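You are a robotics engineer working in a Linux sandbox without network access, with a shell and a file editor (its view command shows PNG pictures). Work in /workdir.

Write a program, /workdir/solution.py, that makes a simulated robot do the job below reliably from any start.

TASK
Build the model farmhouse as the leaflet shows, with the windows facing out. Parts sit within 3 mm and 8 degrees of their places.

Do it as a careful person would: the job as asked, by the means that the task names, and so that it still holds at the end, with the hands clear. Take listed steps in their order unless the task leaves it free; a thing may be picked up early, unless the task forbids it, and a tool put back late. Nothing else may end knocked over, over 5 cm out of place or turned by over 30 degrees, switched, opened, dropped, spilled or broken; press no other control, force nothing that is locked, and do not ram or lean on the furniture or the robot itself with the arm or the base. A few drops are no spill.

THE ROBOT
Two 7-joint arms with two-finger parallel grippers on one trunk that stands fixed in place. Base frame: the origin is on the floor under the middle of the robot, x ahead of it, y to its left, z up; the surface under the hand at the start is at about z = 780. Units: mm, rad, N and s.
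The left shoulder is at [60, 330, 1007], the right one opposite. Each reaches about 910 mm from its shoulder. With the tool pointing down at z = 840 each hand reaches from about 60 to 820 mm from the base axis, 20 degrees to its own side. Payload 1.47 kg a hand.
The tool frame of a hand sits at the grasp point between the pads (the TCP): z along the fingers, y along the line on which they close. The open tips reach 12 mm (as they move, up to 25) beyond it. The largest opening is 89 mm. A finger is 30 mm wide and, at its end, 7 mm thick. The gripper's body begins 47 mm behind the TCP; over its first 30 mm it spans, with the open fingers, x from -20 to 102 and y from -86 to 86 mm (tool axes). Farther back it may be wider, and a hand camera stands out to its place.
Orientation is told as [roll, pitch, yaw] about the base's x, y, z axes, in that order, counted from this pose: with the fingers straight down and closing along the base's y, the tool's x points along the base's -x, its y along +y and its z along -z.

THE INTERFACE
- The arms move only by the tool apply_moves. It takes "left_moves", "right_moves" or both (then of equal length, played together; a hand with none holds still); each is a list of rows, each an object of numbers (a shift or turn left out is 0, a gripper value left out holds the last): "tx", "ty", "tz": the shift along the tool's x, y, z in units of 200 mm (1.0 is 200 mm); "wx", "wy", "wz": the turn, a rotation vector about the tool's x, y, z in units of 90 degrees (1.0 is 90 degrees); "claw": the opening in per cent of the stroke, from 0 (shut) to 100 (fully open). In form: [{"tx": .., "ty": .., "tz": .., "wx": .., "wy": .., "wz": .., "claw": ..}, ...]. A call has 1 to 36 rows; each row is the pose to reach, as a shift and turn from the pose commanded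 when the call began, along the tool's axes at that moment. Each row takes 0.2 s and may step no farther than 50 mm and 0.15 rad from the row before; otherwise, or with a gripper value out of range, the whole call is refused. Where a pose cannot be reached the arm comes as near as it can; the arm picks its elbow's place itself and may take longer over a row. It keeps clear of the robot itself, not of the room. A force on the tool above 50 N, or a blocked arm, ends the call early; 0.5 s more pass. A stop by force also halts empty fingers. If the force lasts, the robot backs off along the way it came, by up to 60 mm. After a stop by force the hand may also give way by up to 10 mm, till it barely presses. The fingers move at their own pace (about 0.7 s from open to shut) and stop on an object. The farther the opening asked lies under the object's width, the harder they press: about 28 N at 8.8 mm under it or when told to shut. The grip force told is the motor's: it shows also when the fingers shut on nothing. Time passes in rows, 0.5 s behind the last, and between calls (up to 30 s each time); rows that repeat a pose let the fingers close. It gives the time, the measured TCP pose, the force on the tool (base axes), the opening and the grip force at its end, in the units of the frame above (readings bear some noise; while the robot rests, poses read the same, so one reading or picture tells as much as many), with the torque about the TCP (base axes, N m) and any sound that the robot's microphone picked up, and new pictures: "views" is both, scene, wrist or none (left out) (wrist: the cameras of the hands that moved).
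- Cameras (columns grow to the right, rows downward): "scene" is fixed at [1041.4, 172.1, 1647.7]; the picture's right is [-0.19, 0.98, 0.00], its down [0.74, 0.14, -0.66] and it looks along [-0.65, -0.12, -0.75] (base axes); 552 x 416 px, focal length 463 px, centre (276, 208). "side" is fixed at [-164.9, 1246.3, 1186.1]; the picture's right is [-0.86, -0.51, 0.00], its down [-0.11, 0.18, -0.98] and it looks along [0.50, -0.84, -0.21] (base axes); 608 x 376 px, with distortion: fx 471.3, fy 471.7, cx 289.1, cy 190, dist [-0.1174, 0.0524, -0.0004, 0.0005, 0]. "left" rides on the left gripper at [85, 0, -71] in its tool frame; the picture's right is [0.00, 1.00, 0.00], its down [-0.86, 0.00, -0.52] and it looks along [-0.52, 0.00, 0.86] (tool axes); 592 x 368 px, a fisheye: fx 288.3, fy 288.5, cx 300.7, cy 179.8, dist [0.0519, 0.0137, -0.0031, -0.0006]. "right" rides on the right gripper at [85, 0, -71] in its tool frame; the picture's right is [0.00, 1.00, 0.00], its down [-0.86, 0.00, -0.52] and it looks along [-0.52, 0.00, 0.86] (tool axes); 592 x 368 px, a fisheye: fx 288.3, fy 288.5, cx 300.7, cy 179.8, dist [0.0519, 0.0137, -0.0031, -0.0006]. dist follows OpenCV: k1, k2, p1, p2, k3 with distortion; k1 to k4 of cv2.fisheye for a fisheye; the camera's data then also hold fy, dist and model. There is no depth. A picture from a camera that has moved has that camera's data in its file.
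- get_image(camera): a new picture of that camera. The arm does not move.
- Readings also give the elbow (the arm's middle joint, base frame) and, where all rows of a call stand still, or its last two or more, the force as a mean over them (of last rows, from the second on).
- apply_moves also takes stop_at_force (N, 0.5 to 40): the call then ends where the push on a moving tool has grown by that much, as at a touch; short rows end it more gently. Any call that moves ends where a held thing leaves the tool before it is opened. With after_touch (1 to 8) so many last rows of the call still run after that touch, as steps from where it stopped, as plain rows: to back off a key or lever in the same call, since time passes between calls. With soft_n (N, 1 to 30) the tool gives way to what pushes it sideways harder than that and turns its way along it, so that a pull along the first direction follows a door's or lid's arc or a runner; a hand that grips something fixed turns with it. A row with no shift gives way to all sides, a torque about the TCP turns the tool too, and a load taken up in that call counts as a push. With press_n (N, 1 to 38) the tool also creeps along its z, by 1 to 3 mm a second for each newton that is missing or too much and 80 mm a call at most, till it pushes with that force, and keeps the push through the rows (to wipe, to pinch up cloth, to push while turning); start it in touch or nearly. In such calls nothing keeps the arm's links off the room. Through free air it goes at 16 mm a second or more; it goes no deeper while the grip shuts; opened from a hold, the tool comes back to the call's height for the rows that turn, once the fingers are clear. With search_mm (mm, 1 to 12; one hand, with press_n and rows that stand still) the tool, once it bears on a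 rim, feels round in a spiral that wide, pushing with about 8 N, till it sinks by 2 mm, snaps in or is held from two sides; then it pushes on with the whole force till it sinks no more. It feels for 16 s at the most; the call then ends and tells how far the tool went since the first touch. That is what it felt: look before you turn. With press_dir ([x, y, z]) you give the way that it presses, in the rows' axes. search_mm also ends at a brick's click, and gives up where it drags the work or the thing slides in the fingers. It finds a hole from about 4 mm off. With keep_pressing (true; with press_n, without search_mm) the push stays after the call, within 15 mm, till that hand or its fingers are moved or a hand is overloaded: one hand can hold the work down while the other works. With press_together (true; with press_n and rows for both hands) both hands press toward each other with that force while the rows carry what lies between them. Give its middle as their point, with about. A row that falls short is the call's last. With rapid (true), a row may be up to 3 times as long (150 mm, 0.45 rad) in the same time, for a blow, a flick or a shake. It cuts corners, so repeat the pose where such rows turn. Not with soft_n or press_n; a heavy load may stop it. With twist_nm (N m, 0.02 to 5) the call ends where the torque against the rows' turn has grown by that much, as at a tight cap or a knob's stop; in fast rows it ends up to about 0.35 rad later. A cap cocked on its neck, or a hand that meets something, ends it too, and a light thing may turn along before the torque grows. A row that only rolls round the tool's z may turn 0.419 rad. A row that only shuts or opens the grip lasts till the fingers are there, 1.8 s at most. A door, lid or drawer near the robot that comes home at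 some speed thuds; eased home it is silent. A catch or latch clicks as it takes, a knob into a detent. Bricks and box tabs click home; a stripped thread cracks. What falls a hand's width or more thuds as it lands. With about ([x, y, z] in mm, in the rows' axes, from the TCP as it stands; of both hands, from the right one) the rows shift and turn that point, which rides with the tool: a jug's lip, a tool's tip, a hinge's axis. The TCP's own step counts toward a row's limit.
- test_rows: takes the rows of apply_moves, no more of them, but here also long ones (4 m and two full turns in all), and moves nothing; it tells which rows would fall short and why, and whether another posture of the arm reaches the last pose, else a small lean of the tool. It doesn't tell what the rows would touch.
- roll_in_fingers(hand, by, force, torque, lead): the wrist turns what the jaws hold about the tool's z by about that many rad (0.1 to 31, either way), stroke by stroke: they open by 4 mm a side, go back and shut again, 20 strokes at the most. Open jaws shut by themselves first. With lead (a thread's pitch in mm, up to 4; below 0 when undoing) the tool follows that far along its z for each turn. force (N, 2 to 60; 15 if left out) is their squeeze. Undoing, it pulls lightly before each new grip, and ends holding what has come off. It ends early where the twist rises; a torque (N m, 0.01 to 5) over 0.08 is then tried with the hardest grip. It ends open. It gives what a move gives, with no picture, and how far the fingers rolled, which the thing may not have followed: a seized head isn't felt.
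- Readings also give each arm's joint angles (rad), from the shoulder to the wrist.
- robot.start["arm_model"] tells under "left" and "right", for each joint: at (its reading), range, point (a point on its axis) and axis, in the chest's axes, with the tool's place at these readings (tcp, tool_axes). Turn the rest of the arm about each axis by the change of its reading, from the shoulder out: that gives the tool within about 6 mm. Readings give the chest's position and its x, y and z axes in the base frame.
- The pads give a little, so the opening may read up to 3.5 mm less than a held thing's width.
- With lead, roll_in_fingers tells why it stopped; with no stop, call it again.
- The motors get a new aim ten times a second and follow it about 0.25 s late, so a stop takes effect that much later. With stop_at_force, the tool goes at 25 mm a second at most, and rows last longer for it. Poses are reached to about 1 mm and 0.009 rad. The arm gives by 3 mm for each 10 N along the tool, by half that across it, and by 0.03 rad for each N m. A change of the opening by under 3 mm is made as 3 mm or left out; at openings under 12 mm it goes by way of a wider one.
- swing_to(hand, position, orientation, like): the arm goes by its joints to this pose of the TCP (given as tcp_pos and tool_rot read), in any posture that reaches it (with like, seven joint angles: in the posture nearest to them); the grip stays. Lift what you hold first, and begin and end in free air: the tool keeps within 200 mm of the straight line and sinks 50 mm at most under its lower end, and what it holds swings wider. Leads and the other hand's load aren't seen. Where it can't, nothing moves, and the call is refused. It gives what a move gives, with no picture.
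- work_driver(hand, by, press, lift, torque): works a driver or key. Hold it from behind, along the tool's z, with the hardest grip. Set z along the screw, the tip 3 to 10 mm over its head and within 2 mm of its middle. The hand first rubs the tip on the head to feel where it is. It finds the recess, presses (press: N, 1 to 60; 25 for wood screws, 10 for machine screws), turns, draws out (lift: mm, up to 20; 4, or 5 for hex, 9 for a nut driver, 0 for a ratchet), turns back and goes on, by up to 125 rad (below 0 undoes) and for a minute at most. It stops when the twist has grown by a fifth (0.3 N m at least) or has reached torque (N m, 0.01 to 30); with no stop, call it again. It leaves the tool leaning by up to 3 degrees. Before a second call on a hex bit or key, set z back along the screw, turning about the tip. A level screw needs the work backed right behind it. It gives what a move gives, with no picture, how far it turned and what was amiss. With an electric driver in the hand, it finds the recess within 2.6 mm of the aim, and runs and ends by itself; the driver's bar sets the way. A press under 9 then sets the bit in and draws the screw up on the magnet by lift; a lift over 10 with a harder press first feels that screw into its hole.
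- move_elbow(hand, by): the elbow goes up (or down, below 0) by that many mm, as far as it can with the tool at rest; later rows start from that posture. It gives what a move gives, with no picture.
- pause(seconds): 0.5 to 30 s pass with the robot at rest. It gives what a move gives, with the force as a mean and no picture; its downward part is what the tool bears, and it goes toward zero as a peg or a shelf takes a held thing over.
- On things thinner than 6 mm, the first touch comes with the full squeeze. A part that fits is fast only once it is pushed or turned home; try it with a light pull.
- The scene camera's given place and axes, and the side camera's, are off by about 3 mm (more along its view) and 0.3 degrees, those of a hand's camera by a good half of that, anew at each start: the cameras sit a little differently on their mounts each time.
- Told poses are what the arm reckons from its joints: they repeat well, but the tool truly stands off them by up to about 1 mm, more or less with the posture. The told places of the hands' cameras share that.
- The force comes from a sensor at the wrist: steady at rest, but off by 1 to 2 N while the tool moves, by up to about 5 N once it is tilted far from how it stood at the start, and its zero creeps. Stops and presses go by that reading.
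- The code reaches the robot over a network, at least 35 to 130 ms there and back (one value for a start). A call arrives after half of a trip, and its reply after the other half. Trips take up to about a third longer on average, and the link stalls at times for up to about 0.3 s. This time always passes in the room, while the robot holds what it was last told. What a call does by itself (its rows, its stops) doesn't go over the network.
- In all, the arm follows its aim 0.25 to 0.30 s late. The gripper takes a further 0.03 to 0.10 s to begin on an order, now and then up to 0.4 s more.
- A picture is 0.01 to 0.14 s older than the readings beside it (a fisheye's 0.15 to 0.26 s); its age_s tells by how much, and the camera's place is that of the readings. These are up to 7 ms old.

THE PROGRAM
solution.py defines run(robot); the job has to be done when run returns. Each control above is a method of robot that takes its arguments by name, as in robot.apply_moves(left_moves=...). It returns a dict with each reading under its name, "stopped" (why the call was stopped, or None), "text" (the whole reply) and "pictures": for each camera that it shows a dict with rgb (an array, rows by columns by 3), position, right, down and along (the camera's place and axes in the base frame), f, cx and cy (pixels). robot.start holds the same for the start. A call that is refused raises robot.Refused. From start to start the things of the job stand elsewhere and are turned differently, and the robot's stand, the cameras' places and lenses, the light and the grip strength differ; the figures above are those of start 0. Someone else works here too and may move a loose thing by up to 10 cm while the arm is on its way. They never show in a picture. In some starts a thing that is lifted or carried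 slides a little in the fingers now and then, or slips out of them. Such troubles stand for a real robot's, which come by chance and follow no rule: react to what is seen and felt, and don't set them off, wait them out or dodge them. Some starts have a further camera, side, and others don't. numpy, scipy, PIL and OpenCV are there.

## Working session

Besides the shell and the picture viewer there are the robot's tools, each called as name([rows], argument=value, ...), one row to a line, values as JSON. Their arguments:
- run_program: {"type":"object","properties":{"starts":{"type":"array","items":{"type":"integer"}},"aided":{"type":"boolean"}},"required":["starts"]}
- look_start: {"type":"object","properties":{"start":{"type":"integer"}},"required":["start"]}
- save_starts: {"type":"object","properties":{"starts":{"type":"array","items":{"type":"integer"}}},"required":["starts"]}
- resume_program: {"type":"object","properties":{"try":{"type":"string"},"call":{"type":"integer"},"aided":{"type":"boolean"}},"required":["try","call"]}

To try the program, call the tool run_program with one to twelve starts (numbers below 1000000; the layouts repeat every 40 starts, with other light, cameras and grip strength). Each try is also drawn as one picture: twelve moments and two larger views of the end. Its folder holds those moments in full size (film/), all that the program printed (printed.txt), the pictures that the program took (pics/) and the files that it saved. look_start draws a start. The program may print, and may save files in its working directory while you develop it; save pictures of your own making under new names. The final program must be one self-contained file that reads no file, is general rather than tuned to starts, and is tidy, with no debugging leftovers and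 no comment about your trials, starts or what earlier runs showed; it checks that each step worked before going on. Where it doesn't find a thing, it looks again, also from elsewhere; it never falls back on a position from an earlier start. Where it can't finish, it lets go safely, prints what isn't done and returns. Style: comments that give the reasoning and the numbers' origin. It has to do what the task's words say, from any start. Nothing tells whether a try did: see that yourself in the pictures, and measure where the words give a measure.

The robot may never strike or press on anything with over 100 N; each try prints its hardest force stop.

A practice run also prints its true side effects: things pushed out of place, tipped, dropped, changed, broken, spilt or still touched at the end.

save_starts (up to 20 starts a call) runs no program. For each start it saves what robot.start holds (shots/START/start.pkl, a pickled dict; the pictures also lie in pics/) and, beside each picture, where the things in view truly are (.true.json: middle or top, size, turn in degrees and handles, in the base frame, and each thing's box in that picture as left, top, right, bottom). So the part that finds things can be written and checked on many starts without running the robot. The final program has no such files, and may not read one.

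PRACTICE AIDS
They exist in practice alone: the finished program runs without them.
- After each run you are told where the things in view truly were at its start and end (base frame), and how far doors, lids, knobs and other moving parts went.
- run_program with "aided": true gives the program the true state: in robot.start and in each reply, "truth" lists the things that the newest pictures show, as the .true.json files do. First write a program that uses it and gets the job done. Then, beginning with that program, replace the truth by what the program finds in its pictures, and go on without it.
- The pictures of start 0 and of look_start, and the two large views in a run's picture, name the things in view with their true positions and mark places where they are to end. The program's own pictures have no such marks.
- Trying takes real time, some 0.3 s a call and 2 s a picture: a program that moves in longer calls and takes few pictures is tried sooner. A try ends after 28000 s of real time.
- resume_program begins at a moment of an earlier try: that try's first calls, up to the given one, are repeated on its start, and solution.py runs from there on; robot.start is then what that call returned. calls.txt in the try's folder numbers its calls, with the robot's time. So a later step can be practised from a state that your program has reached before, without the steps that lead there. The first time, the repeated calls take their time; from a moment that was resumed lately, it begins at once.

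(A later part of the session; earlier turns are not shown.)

```bash
cd /workdir && ls && wc -l src/*.py && cat build.sh && cat src/a_geometry.py src/b_models.py
```

```text
__pycache__
build.sh
dev
lst.py
mont.py
pics
runs
shots
solution.py
src
start0
stats.py
  207 src/a_geometry.py
  183 src/b_models.py
  148 src/c_view.py
  121 src/d_arm.py
  152 src/e_scene.py
  257 src/f_find.py
  183 src/g_plan.py
  172 src/h_handle.py
  337 src/i_job.py
 1760 total
cd /workdir; cat src/[a-z]_*.py > solution.py; if [ "$1" = diag ]; then cat dev/diag.py >> solution.py; fi; python -m py_compile solution.py && wc -l solution.py
import collections
import contextlib
import functools
import itertools

import cv2
import numpy as np
from scipy import ndimage
from scipy.spatial import ConvexHull
from scipy.spatial.transform import Rotation

# ----------------------------------------------------------------------------------------------
# Geometry. A pose is a 4 x 4 matrix; lengths are mm, angles are degrees unless said otherwise.
# ----------------------------------------------------------------------------------------------
X, Y, Z = np.eye(3)


def turn(axis, degrees):
    T = np.eye(4)
    T[:3, :3] = cv2.Rodrigues(np.radians(degrees) * np.asarray(axis, float))[0]
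    return T


def shift(x=0.0, y=0.0, z=0.0):
    T = np.eye(4)
    T[:3, 3] = x, y, z
    return T


def inv(T):
    out = np.eye(4)
    out[:3, :3] = T[:3, :3].T
    out[:3, 3] = -T[:3, 3] @ T[:3, :3]
    return out


def apply(T, points):
    return np.asarray(points) @ T[:3, :3].T + T[:3, 3]


def unit(v):
    v = np.asarray(v, float)
    return v / np.maximum(np.linalg.norm(v, axis=-1, keepdims=True), 1e-9)


def dot(a, b):
    return np.einsum('...i,...i->...', a, b)


def angle_of(cosine):
    return np.degrees(np.arccos(np.clip(cosine, -1, 1)))


def rotvec(R):
    return Rotation.from_matrix(R[:3, :3]).as_rotvec()


def nudge(T, step):
    """T shifted by step[:3] and turned about its own origin by step[3:] (rad), in outer axes."""
    out = T.copy()
    out[:3, :3] = cv2.Rodrigues(np.asarray(step[3:], float))[0] @ T[:3, :3]
    out[:3, 3] += step[:3]
    return out


def difference(A, B):
    """The step that nudges B onto A."""
    return np.concatenate([A[:3, 3] - B[:3, 3], rotvec(A[:3, :3] @ B[:3, :3].T)])


def apart(A, B):
    step = difference(A, B)
    return np.linalg.norm(step[:3]), np.degrees(np.linalg.norm(step[3:]))


def about(point, R):
    """The turn R, made about a point."""
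    return shift(*point) @ R @ shift(*-np.asarray(point))


def grid(*axes):
    """All points of the grid over these axes; the last index runs over the coordinates."""
    return np.stack(np.meshgrid(*axes, indexing='ij'), -1).astype(float)


def heading(v):
    return np.degrees(np.arctan2(v[..., 1], v[..., 0]))


def box(x, y, z, paint):
    """A single number stands for a range that is even about zero."""
    ranges = [(-r, r) if np.isscalar(r) else r for r in (x, y, z)]
    return np.array(list(itertools.product(*ranges)), float), paint


def prism(outline_xz, y, paint):
    ends = (-y, y) if np.isscalar(y) else y
    return np.array([(x, e, z) for x, z in outline_xz for e in ends], float), paint


def lathe(profile_rz, paint, x=0.0, y=0.0, sides=20):
    angles = np.arange(sides) * 2 * np.pi / sides
    return np.array([(x + r * np.cos(a), y + r * np.sin(a), z)
                     for r, z in profile_rz for a in angles]), paint


def posed(T, pieces):
    return [(apply(T, corners), paint) for corners, paint in pieces]


class Solid:
    """A union of convex pieces, each given as (corners, paint), for ray and distance queries."""

    def __init__(self, pieces):
        self.pieces = pieces
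        self.hulls = [ConvexHull(corners) for corners, _ in pieces]
        planes = [h.equations[np.unique(h.equations.round(4) + 0.0, axis=0, return_index=True)[1]]
                  for h in self.hulls]
        self.starts = np.cumsum([0] + [len(p) for p in planes[:-1]])
        self.planes = np.vstack(planes).astype(np.float32)
        self.corners = np.vstack([corners for corners, _ in pieces])
        self.low, self.high = self.corners.min(0), self.corners.max(0)
        self.middle = (self.low + self.high) / 2
        self.radius = np.linalg.norm(self.corners - self.middle, axis=1).max()

    def gaps(self, points):
        """Distance of each point from each piece (below 0 inside; too small off a corner)."""
        heights = self.planes[:, :3] @ points.T.astype(np.float32) + self.planes[:, 3:]
        return np.maximum.reduceat(heights, self.starts).T

    def hides(self, eye, points):
        """Which of the points have a piece between them and the eye."""
        hidden = np.zeros(len(points), bool)
        rays = points - eye
        nearest = np.clip(rays @ (self.middle - eye) / dot(rays, rays), 0, 1)
        close = np.linalg.norm(eye + nearest[:, None] * rays - self.middle, axis=1) < self.radius
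        if close.any():
            slope = self.planes[:, :3] @ rays[close].T.astype(np.float32)
            slope[np.abs(slope) < 1e-6] = 1e-6
            crossing = -(self.planes[:, :3] @ eye.astype(np.float32) + self.planes[:, 3])[:, None] / slope
            enter = np.maximum.reduceat(np.where(slope < 0, crossing, 0), self.starts)
            leave = np.minimum.reduceat(np.where(slope > 0, crossing, 1), self.starts)
            hidden[close] = (np.maximum(enter, 0) < np.minimum(leave, 1)).any(0)
        return hidden


class Shape(Solid):
    """A solid with sample points on its edges (to fit it to pictures) and on its faces."""

    def __init__(self, pieces, spacing=2.5):
        super().__init__(pieces)
        self.paints = np.array([paint for _, paint in pieces])
        self._sample_edges(spacing)
        self._sample_faces(spacing)

    def _cover(self, points, owner):
        """The other piece that each point lies in, or -1."""
        gaps = self.gaps(points)
        gaps[np.arange(len(points)), owner] = 1
        return np.where(gaps.min(1) < 0, gaps.argmin(1), -1)

    def _sample_edges(self, spacing):
        rows, first = [], 0
        for k, hull in enumerate(self.hulls):
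            for i, j in {(min(i, j), max(i, j)) for i, near in enumerate(hull.neighbors) for j in near}:
                normals = hull.equations[[i, j], :3]
                if normals[0] @ normals[1] > 0.9999:
                    continue
                a, b = np.intersect1d(hull.simplices[i], hull.simplices[j])
                along = hull.points[b] - hull.points[a]
                inward, widths = [], []
                for plane, other in ((hull.equations[i], normals[1]), (hull.equations[j], normals[0])):
                    way = unit(np.cross(plane[:3], along))
                    inward.append(-way if way @ other > 0 else way)
                    face = hull.points[np.abs(hull.points @ plane[:3] + plane[3]) < 1e-3]
                    widths.append(((face - hull.points[a]) @ inward[-1]).max())
                count = max(1, round(np.linalg.norm(along) / spacing))
                rows += [(first + a, first + b, (n + 0.5) / count, k, normals, inward, widths) for n in range(count)]
            first += len(hull.points)
        a, b, share, owner, normals, inward, widths = map(np.array, zip(*rows))
        points = self.corners[a] + share[:, None] * (self.corners[b] - self.corners[a])
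        # An edge shows where both its faces lie bare, or where one runs into another paint.
        cover = np.stack([self._cover(points + 0.1 * normals[:, f] + 0.15 * inward[:, f], owner) for f in (0, 1)], 1)
        bare = cover < 0
        seam = (bare.sum(1) == 1) & (self.paints[cover.max(1)] != self.paints[owner])
        keep = bare.all(1) | seam
        self.edge, self.edge_way = points[keep], unit(self.corners[b] - self.corners[a])[keep]
        self.edge_normals, self.edge_widths, self.edge_bare = normals[keep], widths[keep], bare[keep]
        self.edge_out = unit(((normals + inward * seam[:, None, None]) * bare[..., None]).sum(1))[keep]
        self.edge_sharp = dot(normals[:, 0], normals[:, 1])[keep] < np.cos(np.radians(33))

    def _sample_faces(self, spacing):
        random = np.random.default_rng(0)
        points, normals, owner = [], [], []
        for k, hull in enumerate(self.hulls):
            corners = hull.points[hull.simplices]
            area = np.linalg.norm(np.cross(corners[:, 1] - corners[:, 0], corners[:, 2] - corners[:, 0]), axis=1) / 2
            count = int(area.sum() / (1.2 * spacing) ** 2) + 4
            face = np.searchsorted(np.cumsum(area), (np.arange(count) + 0.5) / count * area.sum())
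            points.append(np.einsum('ij,ijk->ik', random.dirichlet((1, 1, 1), count), corners[face]))
            normals.append(hull.equations[face, :3])
            owner.append(np.full(count, k))
        points, normals, owner = map(np.concatenate, (points, normals, owner))
        keep = self._cover(points + 0.1 * normals, owner) < 0
        self.face, self.face_normal, self.face_paint = points[keep], normals[keep], self.paints[owner[keep]]




# ----------------------------------------------------------------------------------------------
# The kit. Sizes were measured in close pictures. They are those of the edges as they show, which
# the bevels put up to 0.7 mm inside the true size.
# ----------------------------------------------------------------------------------------------
BOTH = (-1, 1)
TABLE_Z, MAT_Z = 780.0, 789.0
# A paint's tone on a level face, as logarithms against the mat's: brightness, red over green, green over blue.
PAINTS = {'pine': (0.47, 0.39, 0.15), 'larch': (0.02, 0.57, 0.2), 'dark': (-0.25, 0.42, 0.0), 'lawn': (0.12, 0.08, 0.29),
          'white': (0.72, 0.23, -0.1), 'stone': (0.1, 0.22, -0.1), 'slate': (0.1, 0.28, -0.1), 'water': (0.4, -0.18, -0.4),
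          'red': (0.0, 1.1, -0.08)}
UPRIGHT, ON_SIDE, ON_END = np.eye(4), turn(X, 90), turn(Y, 90)


def beam(length, paint):
    """14 wide and 18 high, with a notch 16 wide in top and bottom, 10 from either end."""
    inner, outer, end = length / 2 - 26.1, length / 2 - 10.15, length / 2 - 0.5
    return [box(inner, 6.75, 8.3, paint),
            *(box((s * inner, s * outer), 6.75, 4.0, paint) for s in BOTH),
            *(box((s * outer, s * end), 6.75, 8.3, paint) for s in BOTH)]


def spins(count):
    return [turn(Z, 360 * k / count) for k in range(count)]


def pinch(spin, width, across, heights):
    """A way to hold a part. In axes turned by spin the pads close along y, width apart, on the
    patch that spans the ranges across (x) and heights (z)."""
    x, z = (np.linspace(*r, 1 + int(r[1] - r[0])) for r in (across, heights))
    return spin, width, grid(x, 0, z).reshape(-1, 3)


class Kind:
    """twins are the turns that leave the part the same; rests are the ways it can lie. sought is
    the shape by which it is searched for, if that is not its own."""

    def __init__(self, name, pieces, twins, rests=(UPRIGHT,), pinches=(), spacing=2.0, sought=None):
        self.name, self.twins, self.rests, self.pinches = name, np.array(twins), rests, pinches
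        self.shape = Shape(pieces, spacing)
        self.sought = sought or self.shape
        self.ups = np.concatenate([(rest @ self.twins)[:, 2, :3] for rest in rests])

    def rest_angle(self, T):
        """How far the part at T leans from the nearest way that it can lie."""
        return angle_of((self.ups @ T[2, :3]).max())

    def is_upright(self, T):
        return (T @ self.twins)[:, 2, 2].max() > 0.7

    def twin_near(self, T, other):
        """The same placing of the part as T, written so that it is turned least from other."""
        return max(T @ self.twins, key=lambda same: np.sum(same[:3, :3] * other[:3, :3]))

    def misfit(self, T, other):
        """How far apart two placings are: the mm between their middles, and the degrees."""
        middle = shift(*self.shape.middle)
        distance, angle = apart(self.twin_near(T, other) @ middle, other @ middle)
        is_round = len(self.twins) > 4
        return distance, angle_of(T[:3, 2] @ other[:3, 2]) if is_round else angle

    def settled(self, T):
        """T made level, if it is within the pictures' error (2 mm) of a way that the part can lie."""
        up = T[:3, :3] @ self.ups[(self.ups @ T[2, :3]).argmax()]
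        level = about(apply(T, self.shape.middle), turn(unit(np.cross(up, Z)), self.rest_angle(T))) @ T
        return level if np.abs(apply(level, self.shape.corners) - apply(T, self.shape.corners)).max() < 2 else T


FLIPS = [UPRIGHT, turn(Y, 180), turn(Z, 180), turn(X, 180)]
SHORT = Kind('short beam', beam(108, 'pine'), FLIPS, [UPRIGHT, ON_SIDE],
             [pinch(UPRIGHT, 14, (-53.5, 53.5), (-8, 8)), pinch(ON_SIDE, 18, (-28, 28), (-6.5, 6.5))])
LONG = Kind('long beam', beam(128, 'larch'), FLIPS, [UPRIGHT, ON_SIDE],
            [pinch(UPRIGHT, 14, (-63.5, 63.5), (-8, 8)), pinch(ON_SIDE, 18, (-38, 38), (-6.5, 6.5))])
# The windows stand 1.3 mm proud, so a pad has to lie on one of them fully or the beam sits askew.
WINDOW = Kind('window beam', [*beam(128, 'larch'), *(box((s * 14.2, s * 24), (-7.3, -6.75), 6, 'window') for s in BOTH)],
              FLIPS[:2], [UPRIGHT, ON_SIDE, inv(ON_SIDE)],
              [*(pinch(shift(s * 19, -0.65), 15.3, (-5, 5), (-8, 8)) for s in BOTH), LONG.pinches[1]])
GABLE = Kind('gable', [prism([(-63.7, 4.7), (-63.7, 11.4), (0, 39.8), (63.7, 11.4), (63.7, 4.7)], 6.9, 'larch'),
                       box(37.9, 6.9, (0, 4.7), 'larch'), *(box((s * 53.9, s * 63.7), 6.9, (0, 4.7), 'larch') for s in BOTH)],
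             spins(2), [UPRIGHT, ON_SIDE],
             [pinch(UPRIGHT, 14, (-62, 62), (1, 37)), pinch(shift(z=20) @ ON_SIDE, 40, (-1, 1), (-6.5, 6.5))])
TROUGH = Kind('trough', [box(8.5, 22.3, (0, 17.7), 'stone'), box(5.9, 18.9, (17.7, 18), 'water')],
              spins(2), [UPRIGHT, ON_END, turn(X, 180)],
              [pinch(turn(Z, 90), 18, (-22, 22), (1, 17)), pinch(UPRIGHT, 46, (-8, 8), (1, 17))], 1.5)
# The rail is toward -y; the two holes go over the pins of the ledge.
BALCONY = Kind('balcony', [box(35.5, 10.7, (0, 3.7), 'dark'), box(35.5, (-10.7, -7.1), (3.7, 21.5), 'dark'),
                           *(box((s * 32, s * 35.5), (-7.1, 10.7), (3.7, 21.5), 'dark') for s in BOTH),
                           *(lathe([(3.2, 3.7), (3.2, 4)], 'hole', s * 20, 1, 12) for s in BOTH)],
               spins(1), [UPRIGHT, ON_SIDE, inv(ON_SIDE), turn(X, 180)], [pinch(turn(Z, 90), 72, (-10, 10), (1, 21))], 1.5)
CHIMNEY = Kind('chimney', [box(8.9, 8.9, (0, 29), 'white'), box(9.7, 9.7, (29, 32.4), 'red')],
               spins(4), [UPRIGHT, ON_SIDE, turn(X, 180)], [pinch(spin, 19.4, (-9, 9), (14, 32)) for spin in spins(4)[:2]], 1.5)
TURRET = Kind('turret', [lathe([(10, 0), (10, 11.5)], 'larch'), lathe([(9, 11.5), (9, 28.6)], 'larch'),
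                         lathe([(10, 28.6), (10, 32.6)], 'larch'), lathe([(2.6, 32.6), (2.6, 41.3)], 'pine', sides=12)],
              spins(12), [UPRIGHT, ON_SIDE], [pinch(spin, 20, (0, 0), (1, 32)) for spin in spins(12)[:6]], 1.5)
SPIRE = Kind('spire', [lathe([(12.4, 0), (12.4, 9.1), (5.1, 20.8)], 'red'), lathe([(5.1, 20.8), (1, 34.7)], 'red')],
             spins(12), [UPRIGHT, turn(X, 114)], [pinch(spin, 24.8, (0, 0), (1, 9)) for spin in spins(12)[:6]], 1.5)
# The ridge runs along y, with the turret's pin toward -y. The block below drops between the gables.
ROOF = Kind('roof', [*(prism([(0, 30.6), (0, 35.8), (s * 77.9, 1.7), (s * 75.5, -2.9)], 65.8, 'slate') for s in BOTH),
                     box(7.7, 65.6, (32, 47.2), 'dark'), lathe([(2.6, 47.2), (2.6, 57.2)], 'pine', 0, -40, 12),
                     prism([(29, 21), (47, 13), (47, 27.5), (29, 27.5)], (25, 43), 'white'),
                     box((34.2, 41.8), (30.2, 37.8), (27.5, 37.4), 'pine'), box(10, 28, (16, 27), 'pine')],
            spins(1), [UPRIGHT], [pinch(turn(Z, 90), 16, (-30, 30), (36, 47))], 3.0)
# The origin is at the foot of the walls' middle. The balcony's ledge is toward -y, the trough's pit toward +x.
BASE = Kind('base', [*(box(x, (-87.9, 59.5), (0, 11.5), 'lawn') for x in ((-97.7, 69.8), (90.2, 97.7))),
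                     *(box((69.8, 90.2), y, (0, z), 'lawn') for y, z in (((-87.9, -76.2), 11.5), ((-76.2, -27.8), 7), ((-27.8, 59.5), 11.5))),
                     box(52.6, 42.8, (11.5, 47.3), 'white'),
                     *(piece for s in BOTH for piece in posed(shift(s * 46, 0, 47.7) @ turn(Z, 90), beam(108, 'pine'))),
                     box(33.8, (-69.8, -42.8), (42.9, 47.5), 'dark'),
                     *(lathe([(2, 47.5), (2, 55.5)], 'pine', s * 20, -57, 12) for s in BOTH)], spins(1), spacing=3.0)


def pair(kind, offset, z):
    """Two parts opposite each other, each with its -y side facing out."""
    return [(kind, BASE, turn(Z, yaw) @ shift(0, -offset, z)) for yaw in ((90, 270) if kind is SHORT else (0, 180))]


# The leaflet's steps in their order: each part, the part that locates it, and its place in that
# part's axes. Each course of beams is 9 mm higher than the last.
STEPS = [(TROUGH, BASE, shift(80, -52, 7)), (BALCONY, BASE, shift(0, -58, 47.8)),
         *pair(LONG, 36, 56.8), *pair(SHORT, 46, 65.8), *pair(WINDOW, 36, 74.8), *pair(SHORT, 46, 83.8),
         *pair(LONG, 36, 92.8), *pair(SHORT, 46, 101.8), *pair(GABLE, 36, 102), (ROOF, BASE, shift(z=111.4)),
         (TURRET, ROOF, shift(0, -40, 47.4)), (CHIMNEY, ROOF, shift(38, 34, 27.7)), (SPIRE, TURRET, shift(z=32.8))]

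# The board that the kit lies on (origin amid its top) and the leaflet's sheet (origin amid its foot).
BOARD = Shape([box(134.5, 459.5, (TABLE_Z - MAT_Z, 0), 'pine')], 8.0)
MAT = Shape([box(128.5, 453.5, (-0.3, 0), 'mat')], 8.0)
LEAFLET = Shape([box((0, 2), 214, (0, 299), 'white')], 8.0)
LEAFLET_PLACE = shift(154, -36, TABLE_Z + 2 - MAT_Z) @ turn(Y, 23)


# ----------------------------------------------------------------------------------------------
# The hand, in tool axes, measured in pictures that one hand took of the other.
# ----------------------------------------------------------------------------------------------
FULL_GAP = 88.7
CAMERA = shift(85, 0, -71) @ turn(Y, -31.15) @ turn(Z, 90)
DOWN = turn(Y, 180)


def tip_of(gap):
    """How far the tips reach beyond the TCP: the fingers swing on links of 55 mm."""
    return np.sqrt(55 ** 2 - (gap / 2 - 8.9) ** 2) - 30.04


def fingers(gap):
    """Each has a pad, a plate behind it and a rib behind that, all with rounded corners."""
    tip, pieces = tip_of(gap), []
    for half, back, front, radius, layer in ((14.7, 39.3, 1.1, 2.8, (0.15, 1.7)), (16.2, 40.8, 0.15, 4, (1.7, 6.9)),
                                             (7.9, 45, 9.6, 3.2, (6.9, 14))):
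        side = [(half, radius - back), (half - radius, -back), (half, -front - radius),
                (half - 0.29 * radius, -front - 0.29 * radius), (half - radius, -front)]
        outline = [(s * x, tip + z) for s in BOTH for x, z in side]
        pieces += [prism(outline, s * (gap / 2 + np.array(layer)), 'finger') for s in BOTH]
    return pieces


def linkage(gap):
    h, t = gap / 2, tip_of(gap)
    outline = [(h, t - 40), (h + 5, t - 34), (h + 17, t - 34), (h + 50, t - 66), (h + 44, t - 86), (12, -70), (12, -60)]
    return [(np.array([(x, s * y, z) for x in (-15, 15) for y, z in outline]), 'link') for s in BOTH]


BODY = [box((-24, 33), 53, (-100, -44), 'body'), box(38, 56, (-185, -100), 'body'), box((-58, -35), 25, (-120, -80), 'body'),
        prism([(38, -128), (38, -105), (76, -65), (100, -65), (110, -85), (100, -100)], 14, 'body'),
        lathe([(50, -300), (50, -185)], 'body', sides=10)]


@functools.cache
def hand(gap):
    """The hand at a whole number of mm of opening."""
    return Solid(fingers(gap) + linkage(gap) + BODY)


@functools.cache
def hand_as_part(gap):
    """For the other hand to keep clear of; 3 mm wider, since either arm may truly stand 1 mm off."""
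    return Kind('hand', [(corners + 3 * np.sign(corners) * X, paint) for corners, paint in hand(gap).pieces], spins(1), spacing=4.0)


@functools.cache
def hand_in_view(gap):
    """The part of it that its own camera sees."""
    return Solid(fingers(gap) + linkage(gap) + BODY[:1])
```

```bash
cd /workdir && cat src/g_plan.py src/d_arm.py
```

```text
# ----------------------------------------------------------------------------------------------
# Choosing a grasp that suits both where a part lies and where it is to go.
# ----------------------------------------------------------------------------------------------
HOVER = 50
# By how much the fingers open beyond the part, the room that they then need, and what that tightness costs.
OPENINGS = ((8, 1.8, 0.0), (5.5, 1.3, 0.7), (3.5, 0.8, 2.0))
Plan = collections.namedtuple('Plan', 'cost arm part tool lean width gap goal')


@functools.cache
def grasps(kind):
    """Tool poses in the part's axes, their widths, and their flaws: a small contact, or one far from the middle."""
    found = []
    for spin, width, patch in kind.pinches:
        solid = [kind.shape.gaps(apply(spin, patch + s * (width / 2 - 1.5) * Y)).min(1) < 0.3 for s in BOTH]
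        patch, own = patch[solid[0] & solid[1]], []
        middle, asides = patch.mean(0), np.unique(np.round(patch[:, 0].max() * np.array([-0.6, -0.25, 0, 0.25, 0.6]) / 4) * 4)
        for angle, aside in itertools.product(range(0, 360, 15), asides):
            T = shift(*middle + aside * X) @ turn(Y, angle) @ DOWN
            x, _, z = apply(inv(T), patch).T
            depths = np.where(np.abs(x) < 13.5, z, np.inf)
            # The pads are 29 mm wide and end 1.1 mm short of the tips.
            for front in np.arange(depths.min() + 2, min(depths.min() + 28, z[np.abs(x) < 13.5].max() + 1.5), 1.5):
                touched = patch[depths <= front]
                own.append((spin @ T @ shift(z=front + 1.1 - tip_of(width)), len(touched), abs(touched[:, 0].mean() - middle[0])))
        most = max(count for _, count, _ in own)
        found += [(T @ turn(Z, flip), width, 0.5 * (most / count - 1) + lever / 25)
                  for T, count, lever in own if count > 0.12 * most for flip in (0, 180)]
    return tuple(map(np.array, zip(*found)))


def raised(T, height):
    """Tool poses backed off, as nearly straight up as the plane of the fingers allows."""
    closing, out = T[..., :3, 1], T.copy()
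    out[..., :3, 3] += height * unit(Z - closing[..., 2:] * closing)
    return out


def stand_off(arm, T):
    """Where the hand waits above T to look; drawn in toward the shoulder if the arm would be stretched."""
    above = raised(T, HOVER)
    above[:2, 3] += max(0, 12 - arm.posture(above)[0]) * unit(arm.shoulder[:2] - above[:2, 3])
    return above


def awkwardness(scene, arm, poses, widths):
    """What it costs to work at each of the tool poses; infinite where that cannot be done."""
    tilt = angle_of(-poses[..., 2, 2])
    tips = poses[..., :3, 3] + tip_of(widths)[..., None] * poses[..., :3, 2]
    lowest = tips[..., 2] - 12 * np.abs(poses[..., 2, 0]) - (widths / 2 + 7) * np.abs(poses[..., 2, 1])
    possible = (tilt < 62) & (lowest > scene.ground(tips) + 1.2)
    for T in arm.refused:
        # A trace above 2.8 means less than 25 degrees between the two.
        possible &= (np.linalg.norm(poses[..., :3, 3] - T[:3, 3], axis=-1) > 80) | ((poses * T)[..., :3, :3].sum((-2, -1)) < 2.8)
    cost = np.full(tilt.shape, np.inf)
    strain = np.maximum(arm.strain(poses[possible]), arm.strain(raised(poses[possible], HOVER / 2)))
    cost[possible] = np.where(strain < 1, 2.5 * strain + (tilt[possible] / 30) ** 2, np.inf)
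    return cost


def opening(scene, T, width, others, own, leeway=0):
    """The widest opening with which the hand can come down to T and go up again, and its cost.
    others and own are the points of all other things and of the part itself. leeway is added to all clearances."""
    others = others[np.linalg.norm(others - T[:3, 3], axis=1) < 330]

    def clear(gap, height, points, margin):
        solid, at = hand(round(gap)), raised(T, height)
        corners, fingers_end = apply(at, solid.corners), sum(len(piece) for piece, _ in solid.pieces[:6])
        # Things that are not known, such as a pad of paper, may lie about: only the fingers go that low.
        if (corners[:fingers_end, 2] - scene.ground(corners[:fingers_end])).min() + leeway < 1.2 or corners[fingers_end:, 2].min() + leeway < MAT_Z + 14:
            return False
        room = clearances(solid, at, points, 8) + leeway
        return room[:6].min() > margin and room[6:].min() > 3 * margin

    if clear(width, 0, others, 0.3):
        everything = np.vstack([others, own])
        for slack, margin, cost in OPENINGS:
            if all(clear(width + slack, height, everything, margin) for height in (0, 8, 20, 35)):
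                return width + slack, cost
    return None, np.inf


def plan_carry(scene, arm, part, goals, bound=np.inf, askew=0):
    """The easiest way for the arm to take the part to one of the goals (poses of the part), if there
    is one that costs less than bound. The fingers take it askew by that many degrees, which
    reaches farther; the part comes square in them as it is lifted."""
    tools, widths, flaws = grasps(part.kind)
    lean = shift(z=18) @ turn(X, askew) @ shift(z=-18)
    picks = part.pose @ tools @ lean
    cost = flaws + abs(askew) / 4 + awkwardness(scene, arm, picks, widths)
    tools, widths, picks, cost = (values[cost < bound] for values in (tools, widths, picks, cost))
    places = goals[:, None] @ tools
    costs = cost + awkwardness(scene, arm, places, widths)
    goal_index, index = np.nonzero(costs < bound)
    # Less turning of the last joint is quicker and swings the part about less.
    roll, last_roll = arm.posture(picks[index])[2], arm.posture(places[goal_index, index])[2]
    costs = costs[goal_index, index] + np.abs(last_roll - roll) / 400 + np.abs(roll - arm.roll) / 800
    others, shape, best = scene.obstacles(part), part.kind.shape, None
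    at_pick = functools.cache(lambda k: opening(scene, picks[k], widths[k], others, surface(shape, part.pose)))
    for n in np.argsort(costs)[:1500]:
        k, goal = index[n], goals[goal_index[n]]
        if costs[n] >= bound:
            break
        gap, tight = at_pick(k)
        if costs[n] + tight < bound:
            total = costs[n] + tight + opening(scene, goal @ tools[k], widths[k], others, surface(shape, goal))[1]
            if total < bound:
                bound, best = total, Plan(total, arm, part, tools[k], lean, widths[k], gap, goal)
    return best


def pickups(scene, arm, part):
    """Plans that only lift the part, the easiest first, each clearly unlike those before."""
    tools, widths, flaws = grasps(part.kind)
    cost = flaws + awkwardness(scene, arm, part.pose @ tools, widths)
    others, own, given = scene.obstacles(part), surface(part.kind.shape, part.pose), []
    for k in np.argsort(cost)[:np.isfinite(cost).sum()]:
        if all(apart(tools[k], T)[0] > 10 or apart(tools[k], T)[1] > 20 for T in given):
            gap, tight = opening(scene, part.pose @ tools[k], widths[k], others, own)
            if gap:
                given.append(tools[k])
                yield Plan(cost[k] + tight, arm, part, tools[k], UPRIGHT, widths[k], gap, None)


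@contextlib.contextmanager
def offered(scene, part, tool, grip, gap):
    """The scene as it is while a hand at this tool pose holds the part out for the other."""
    holder, before = Part(hand_as_part(round(gap)), tool), part.pose
    scene.parts.append(holder)
    part.pose = tool @ grip
    try:
        yield
    finally:
        scene.parts.remove(holder)
        part.pose = before


def plan_offer(scene, giver, taker, part, goals, bound):
    """A plan to hold the part out so that the other hand can take it on to one of the goals. Each
    hand leans inward by 45 degrees, which gives the quarter turn that no single grasp can make."""
    best = None
    for plan in itertools.islice(pickups(scene, giver, part), 16):
        for spin in spins(2):
            tool = shift(400, 0, 1000) @ turn(X, -45 * giver.side) @ spin @ DOWN
            cost = plan.cost + 2.5 * giver.strain(tool)
            if cost < bound and giver.strain(tool) < 1 and scene.room(giver, tool, plan.gap, scene.obstacles(part)) > 40:
                with offered(scene, part, tool, inv(plan.tool), plan.width):
                    onward = plan_carry(scene, taker, part, goals, bound - cost)
                if onward:
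                    bound = cost + onward.cost
                    best = plan._replace(cost=bound, goal=tool @ inv(plan.tool))
    return best


def both_ways(kind, T):
    """All poses in which the part fills the same patch of the mat as at T."""
    poses = [about(apply(T, kind.shape.middle), spin) @ T @ twin for spin in spins(2) for twin in kind.twins]
    return np.array([U for k, U in enumerate(poses) if all(apart(U, V)[1] > 1 for V in poses[:k])])


def free_spots(scene, part, rest, near_to):
    """Poses in which the part could lie on the mat with room for the fingers, the nearest first."""
    cell, size = 3, MAT.high[:2] + 12
    taken = np.ones((2 * size // cell).astype(int) + 1, np.uint8)
    points = apply(inv(scene.board), scene.obstacles(part))
    taken[tuple(((points[(np.abs(points[:, :2]) < size).all(1) & (points[:, 2] > 1), :2] + size) // cell).astype(int).T)] = 0
    room = cell * cv2.distanceTransform(cv2.erode(taken, np.ones((3, 3))), cv2.DIST_L2, 3)
    spots = []
    for yaw in range(0, 180, 30):
        T = turn(Z, yaw) @ lying(part.kind.shape, rest)
        centres = grid(np.arange(-120, 121, 15), np.arange(-435, 436, 15)).reshape(-1, 1, 2)
        covered = centres + apply(T, part.kind.shape.edge[::9])[:, :2]
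        inside = (np.abs(covered) < MAT.high[:2] - 6).all((1, 2))
        least = room[tuple(((covered[inside] + size) // cell).astype(int).T)].min(0)
        spots += [(clearance, scene.board @ shift(*centre[0], 0.4) @ T) for centre, clearance in zip(centres[inside], least) if clearance > 10]
    spots.sort(key=lambda spot: np.linalg.norm(spot[1][:2, 3] - near_to[:2]) - 8 * min(spot[0], 28))
    kept = []
    for _, T in spots:
        if all(apart(T, U)[0] > 70 or apart(T, U)[1] > 45 for U in kept):
            kept.append(T)
            yield T


# ----------------------------------------------------------------------------------------------
# The arms.
# ----------------------------------------------------------------------------------------------
class Trouble(Exception):
    """A step did not go as it should."""


def between(A, B, share, extra_turns=0):
    """The poses at these shares of the way: the tool's z swings over directly while the tool
    rolls about it, the short way round unless extra turns are asked for."""
    axis = np.cross(A[:3, 2], B[:3, 2])
    swing = np.degrees(np.arctan2(np.linalg.norm(axis), A[:3, 2] @ B[:3, 2]))
    roll = heading((inv(turn(unit(axis), swing) @ A) @ B)[:3, 0]) + 360 * extra_turns
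    poses = np.array([turn(unit(axis), s * swing) @ A @ turn(Z, s * roll) for s in share])
    poses[:, :3, 3] = A[:3, 3] + np.outer(share, B[:3, 3] - A[:3, 3])
    return poses, swing, roll


def line(A, B, step=45, extra_turns=0):
    """Poses from A to B, at most step mm and 8 degrees apart (a row may take 50 mm and 8.6)."""
    _, swing, roll = between(A, B, [1], extra_turns)
    count = int(max(apart(A, B)[0] / step, np.hypot(swing, roll) / 8)) + 1
    return between(A, B, np.arange(1, count + 1) / count, extra_turns)[0]


class Arm:
    # From robot.start['arm_model']: shoulder to elbow to wrist, and from there aside and along to the TCP.
    UPPER, FORE, ASIDE, ALONG = 297.7, 351.2, 76, 247

    def __init__(self, robot, name):
        self.robot, self.name, self.side = robot, name, 1 if name == 'left' else -1
        self.shoulder = np.array([60, 330 * self.side, 1007.0])
        self.load, self.grip, self.width = None, None, None
        self.cast, self.refused = np.zeros(3), []
        self.mount = calibrate(robot.start['pictures'][name], robot.start[f'{name}_finger_gap'])
        self.read(robot.start)

    def read(self, reply):
        self.pose = shift(*reply[f'{self.name}_tcp_pos'])
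        self.pose[:3, :3] = Rotation.from_euler('xyz', reply[f'{self.name}_tool_rot']).as_matrix() @ DOWN[:3, :3]
        self.gap = reply[f'{self.name}_finger_gap']
        self.roll = np.degrees(reply[f'{self.name}_joint angles'][6])
        self.force = np.array(reply[f'{self.name}_wrist_force'])
        if self.load:
            self.load.pose = self.pose @ self.grip
        picture = (reply.get('pictures') or {}).get(self.name)
        blockers = [(hand_in_view(round(self.gap)), self.pose)]
        self.view = picture and View(picture, self.pose @ CAMERA @ self.mount, blockers, self.cast)

    def posture(self, poses):
        """An estimate for each tool pose, with the elbow up and a little outward: the reach to
        spare, the wrist's bend, the last joint's angle, and the places of wrist and elbow."""
        x, z = poses[..., :3, 0], poses[..., :3, 2]
        flange = poses[..., :3, 3] - self.ALONG * z
        forearm, lean = flange - self.shoulder, np.array([0, 0.3 * self.side, 1])
        for _ in range(4):
            outward = unit(forearm - dot(forearm, z)[..., None] * z)
            wrist = flange - self.ASIDE * outward
            span, way = np.linalg.norm(wrist - self.shoulder, axis=-1, keepdims=True), unit(wrist - self.shoulder)
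            up = unit(lean - dot(lean, way)[..., None] * way)
            along = (span ** 2 + self.UPPER ** 2 - self.FORE ** 2) / (2 * span)
            elbow = self.shoulder + along * way + np.sqrt(np.maximum(self.UPPER ** 2 - along ** 2, 0)) * up
            # The elbow is cranked: the forearm's axis runs 12.7 degrees below the line to the wrist.
            forearm = unit(wrist - elbow)
            forearm += np.tan(np.radians(12.7)) * np.cross(np.cross(up, way), forearm)
        bend = angle_of(dot(unit(forearm), z))
        roll = -self.side * np.degrees(np.arctan2(dot(np.cross(outward, x), z), dot(outward, x)))
        return self.UPPER + self.FORE - span[..., 0], bend, roll, wrist, elbow

    def strain(self, poses):
        """0 for an easy pose, 1 or more for one that is out of reach or too near a limit: the arm
        stretched or folded, the wrist straight, or the last joint near its end at 175 degrees."""
        spare, bend, roll, _, _ = self.posture(poses)
        return np.max([1 - (spare - 6) / 50, (spare - 340) / 60, 1 - (bend - 12) / 25, (np.abs(roll) - 135) / 30,
                       np.zeros_like(spare)], axis=0)

    def rows(self, poses, gap=None):
        rows, last = [], np.zeros(3)
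        for T in inv(self.pose) @ np.asarray(poses):
            w = rotvec(T)
            last = min(w, w - 2 * np.pi * unit(w), key=lambda v: np.linalg.norm(v - last))
            rows.append(dict(zip(('tx', 'ty', 'tz', 'wx', 'wy', 'wz'), map(float, [*T[:3, 3] / 200, *last / (np.pi / 2)]))))
            if gap is not None:
                rows[-1]['claw'] = float(np.clip(100 * gap / FULL_GAP, 0, 100))
        return {f'{self.name}_moves': rows}

    def can_follow(self, poses):
        """The robot's own word on it: it also knows its joints' ranges, its trunk and the other arm."""
        picked = np.unique(np.linspace(0, len(poses) - 1, 36).round().astype(int))
        try:
            return 'every row is in reach' in self.robot.test_rows(**self.rows(np.asarray(poses)[picked]))['text']
        except self.robot.Refused:
            return False

    def follow(self, poses, gap=None, look=False, **options):
        """Goes through the poses, one row each. Tells why it stopped, or None."""
        # A picture is up to 0.26 s old and the arm 0.3 s late: three rows at rest let it settle.
        poses = [*poses, *[poses[-1]] * 3 * look]
        for first in range(0, len(poses), 36):
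            distance, angle = apart(self.pose, poses[first])
            if distance > 49.5 or angle > 8.55:
                return 'it fell short'
            views = 'wrist' if look and first + 36 >= len(poses) else 'none'
            reply = self.robot.apply_moves(**self.rows(poses[first:first + 36], gap), views=views, **options)
            self.read(reply)
            if reply['stopped']:
                return reply['stopped']
        return None

    def holds(self):
        """Empty fingers close to 6 mm under the load's width."""
        return self.gap > self.width - 3

    def set_gap(self, gap):
        self.follow([self.pose] * 2, gap)

    def look(self):
        self.follow([self.pose], look=True)
        return self.view
```

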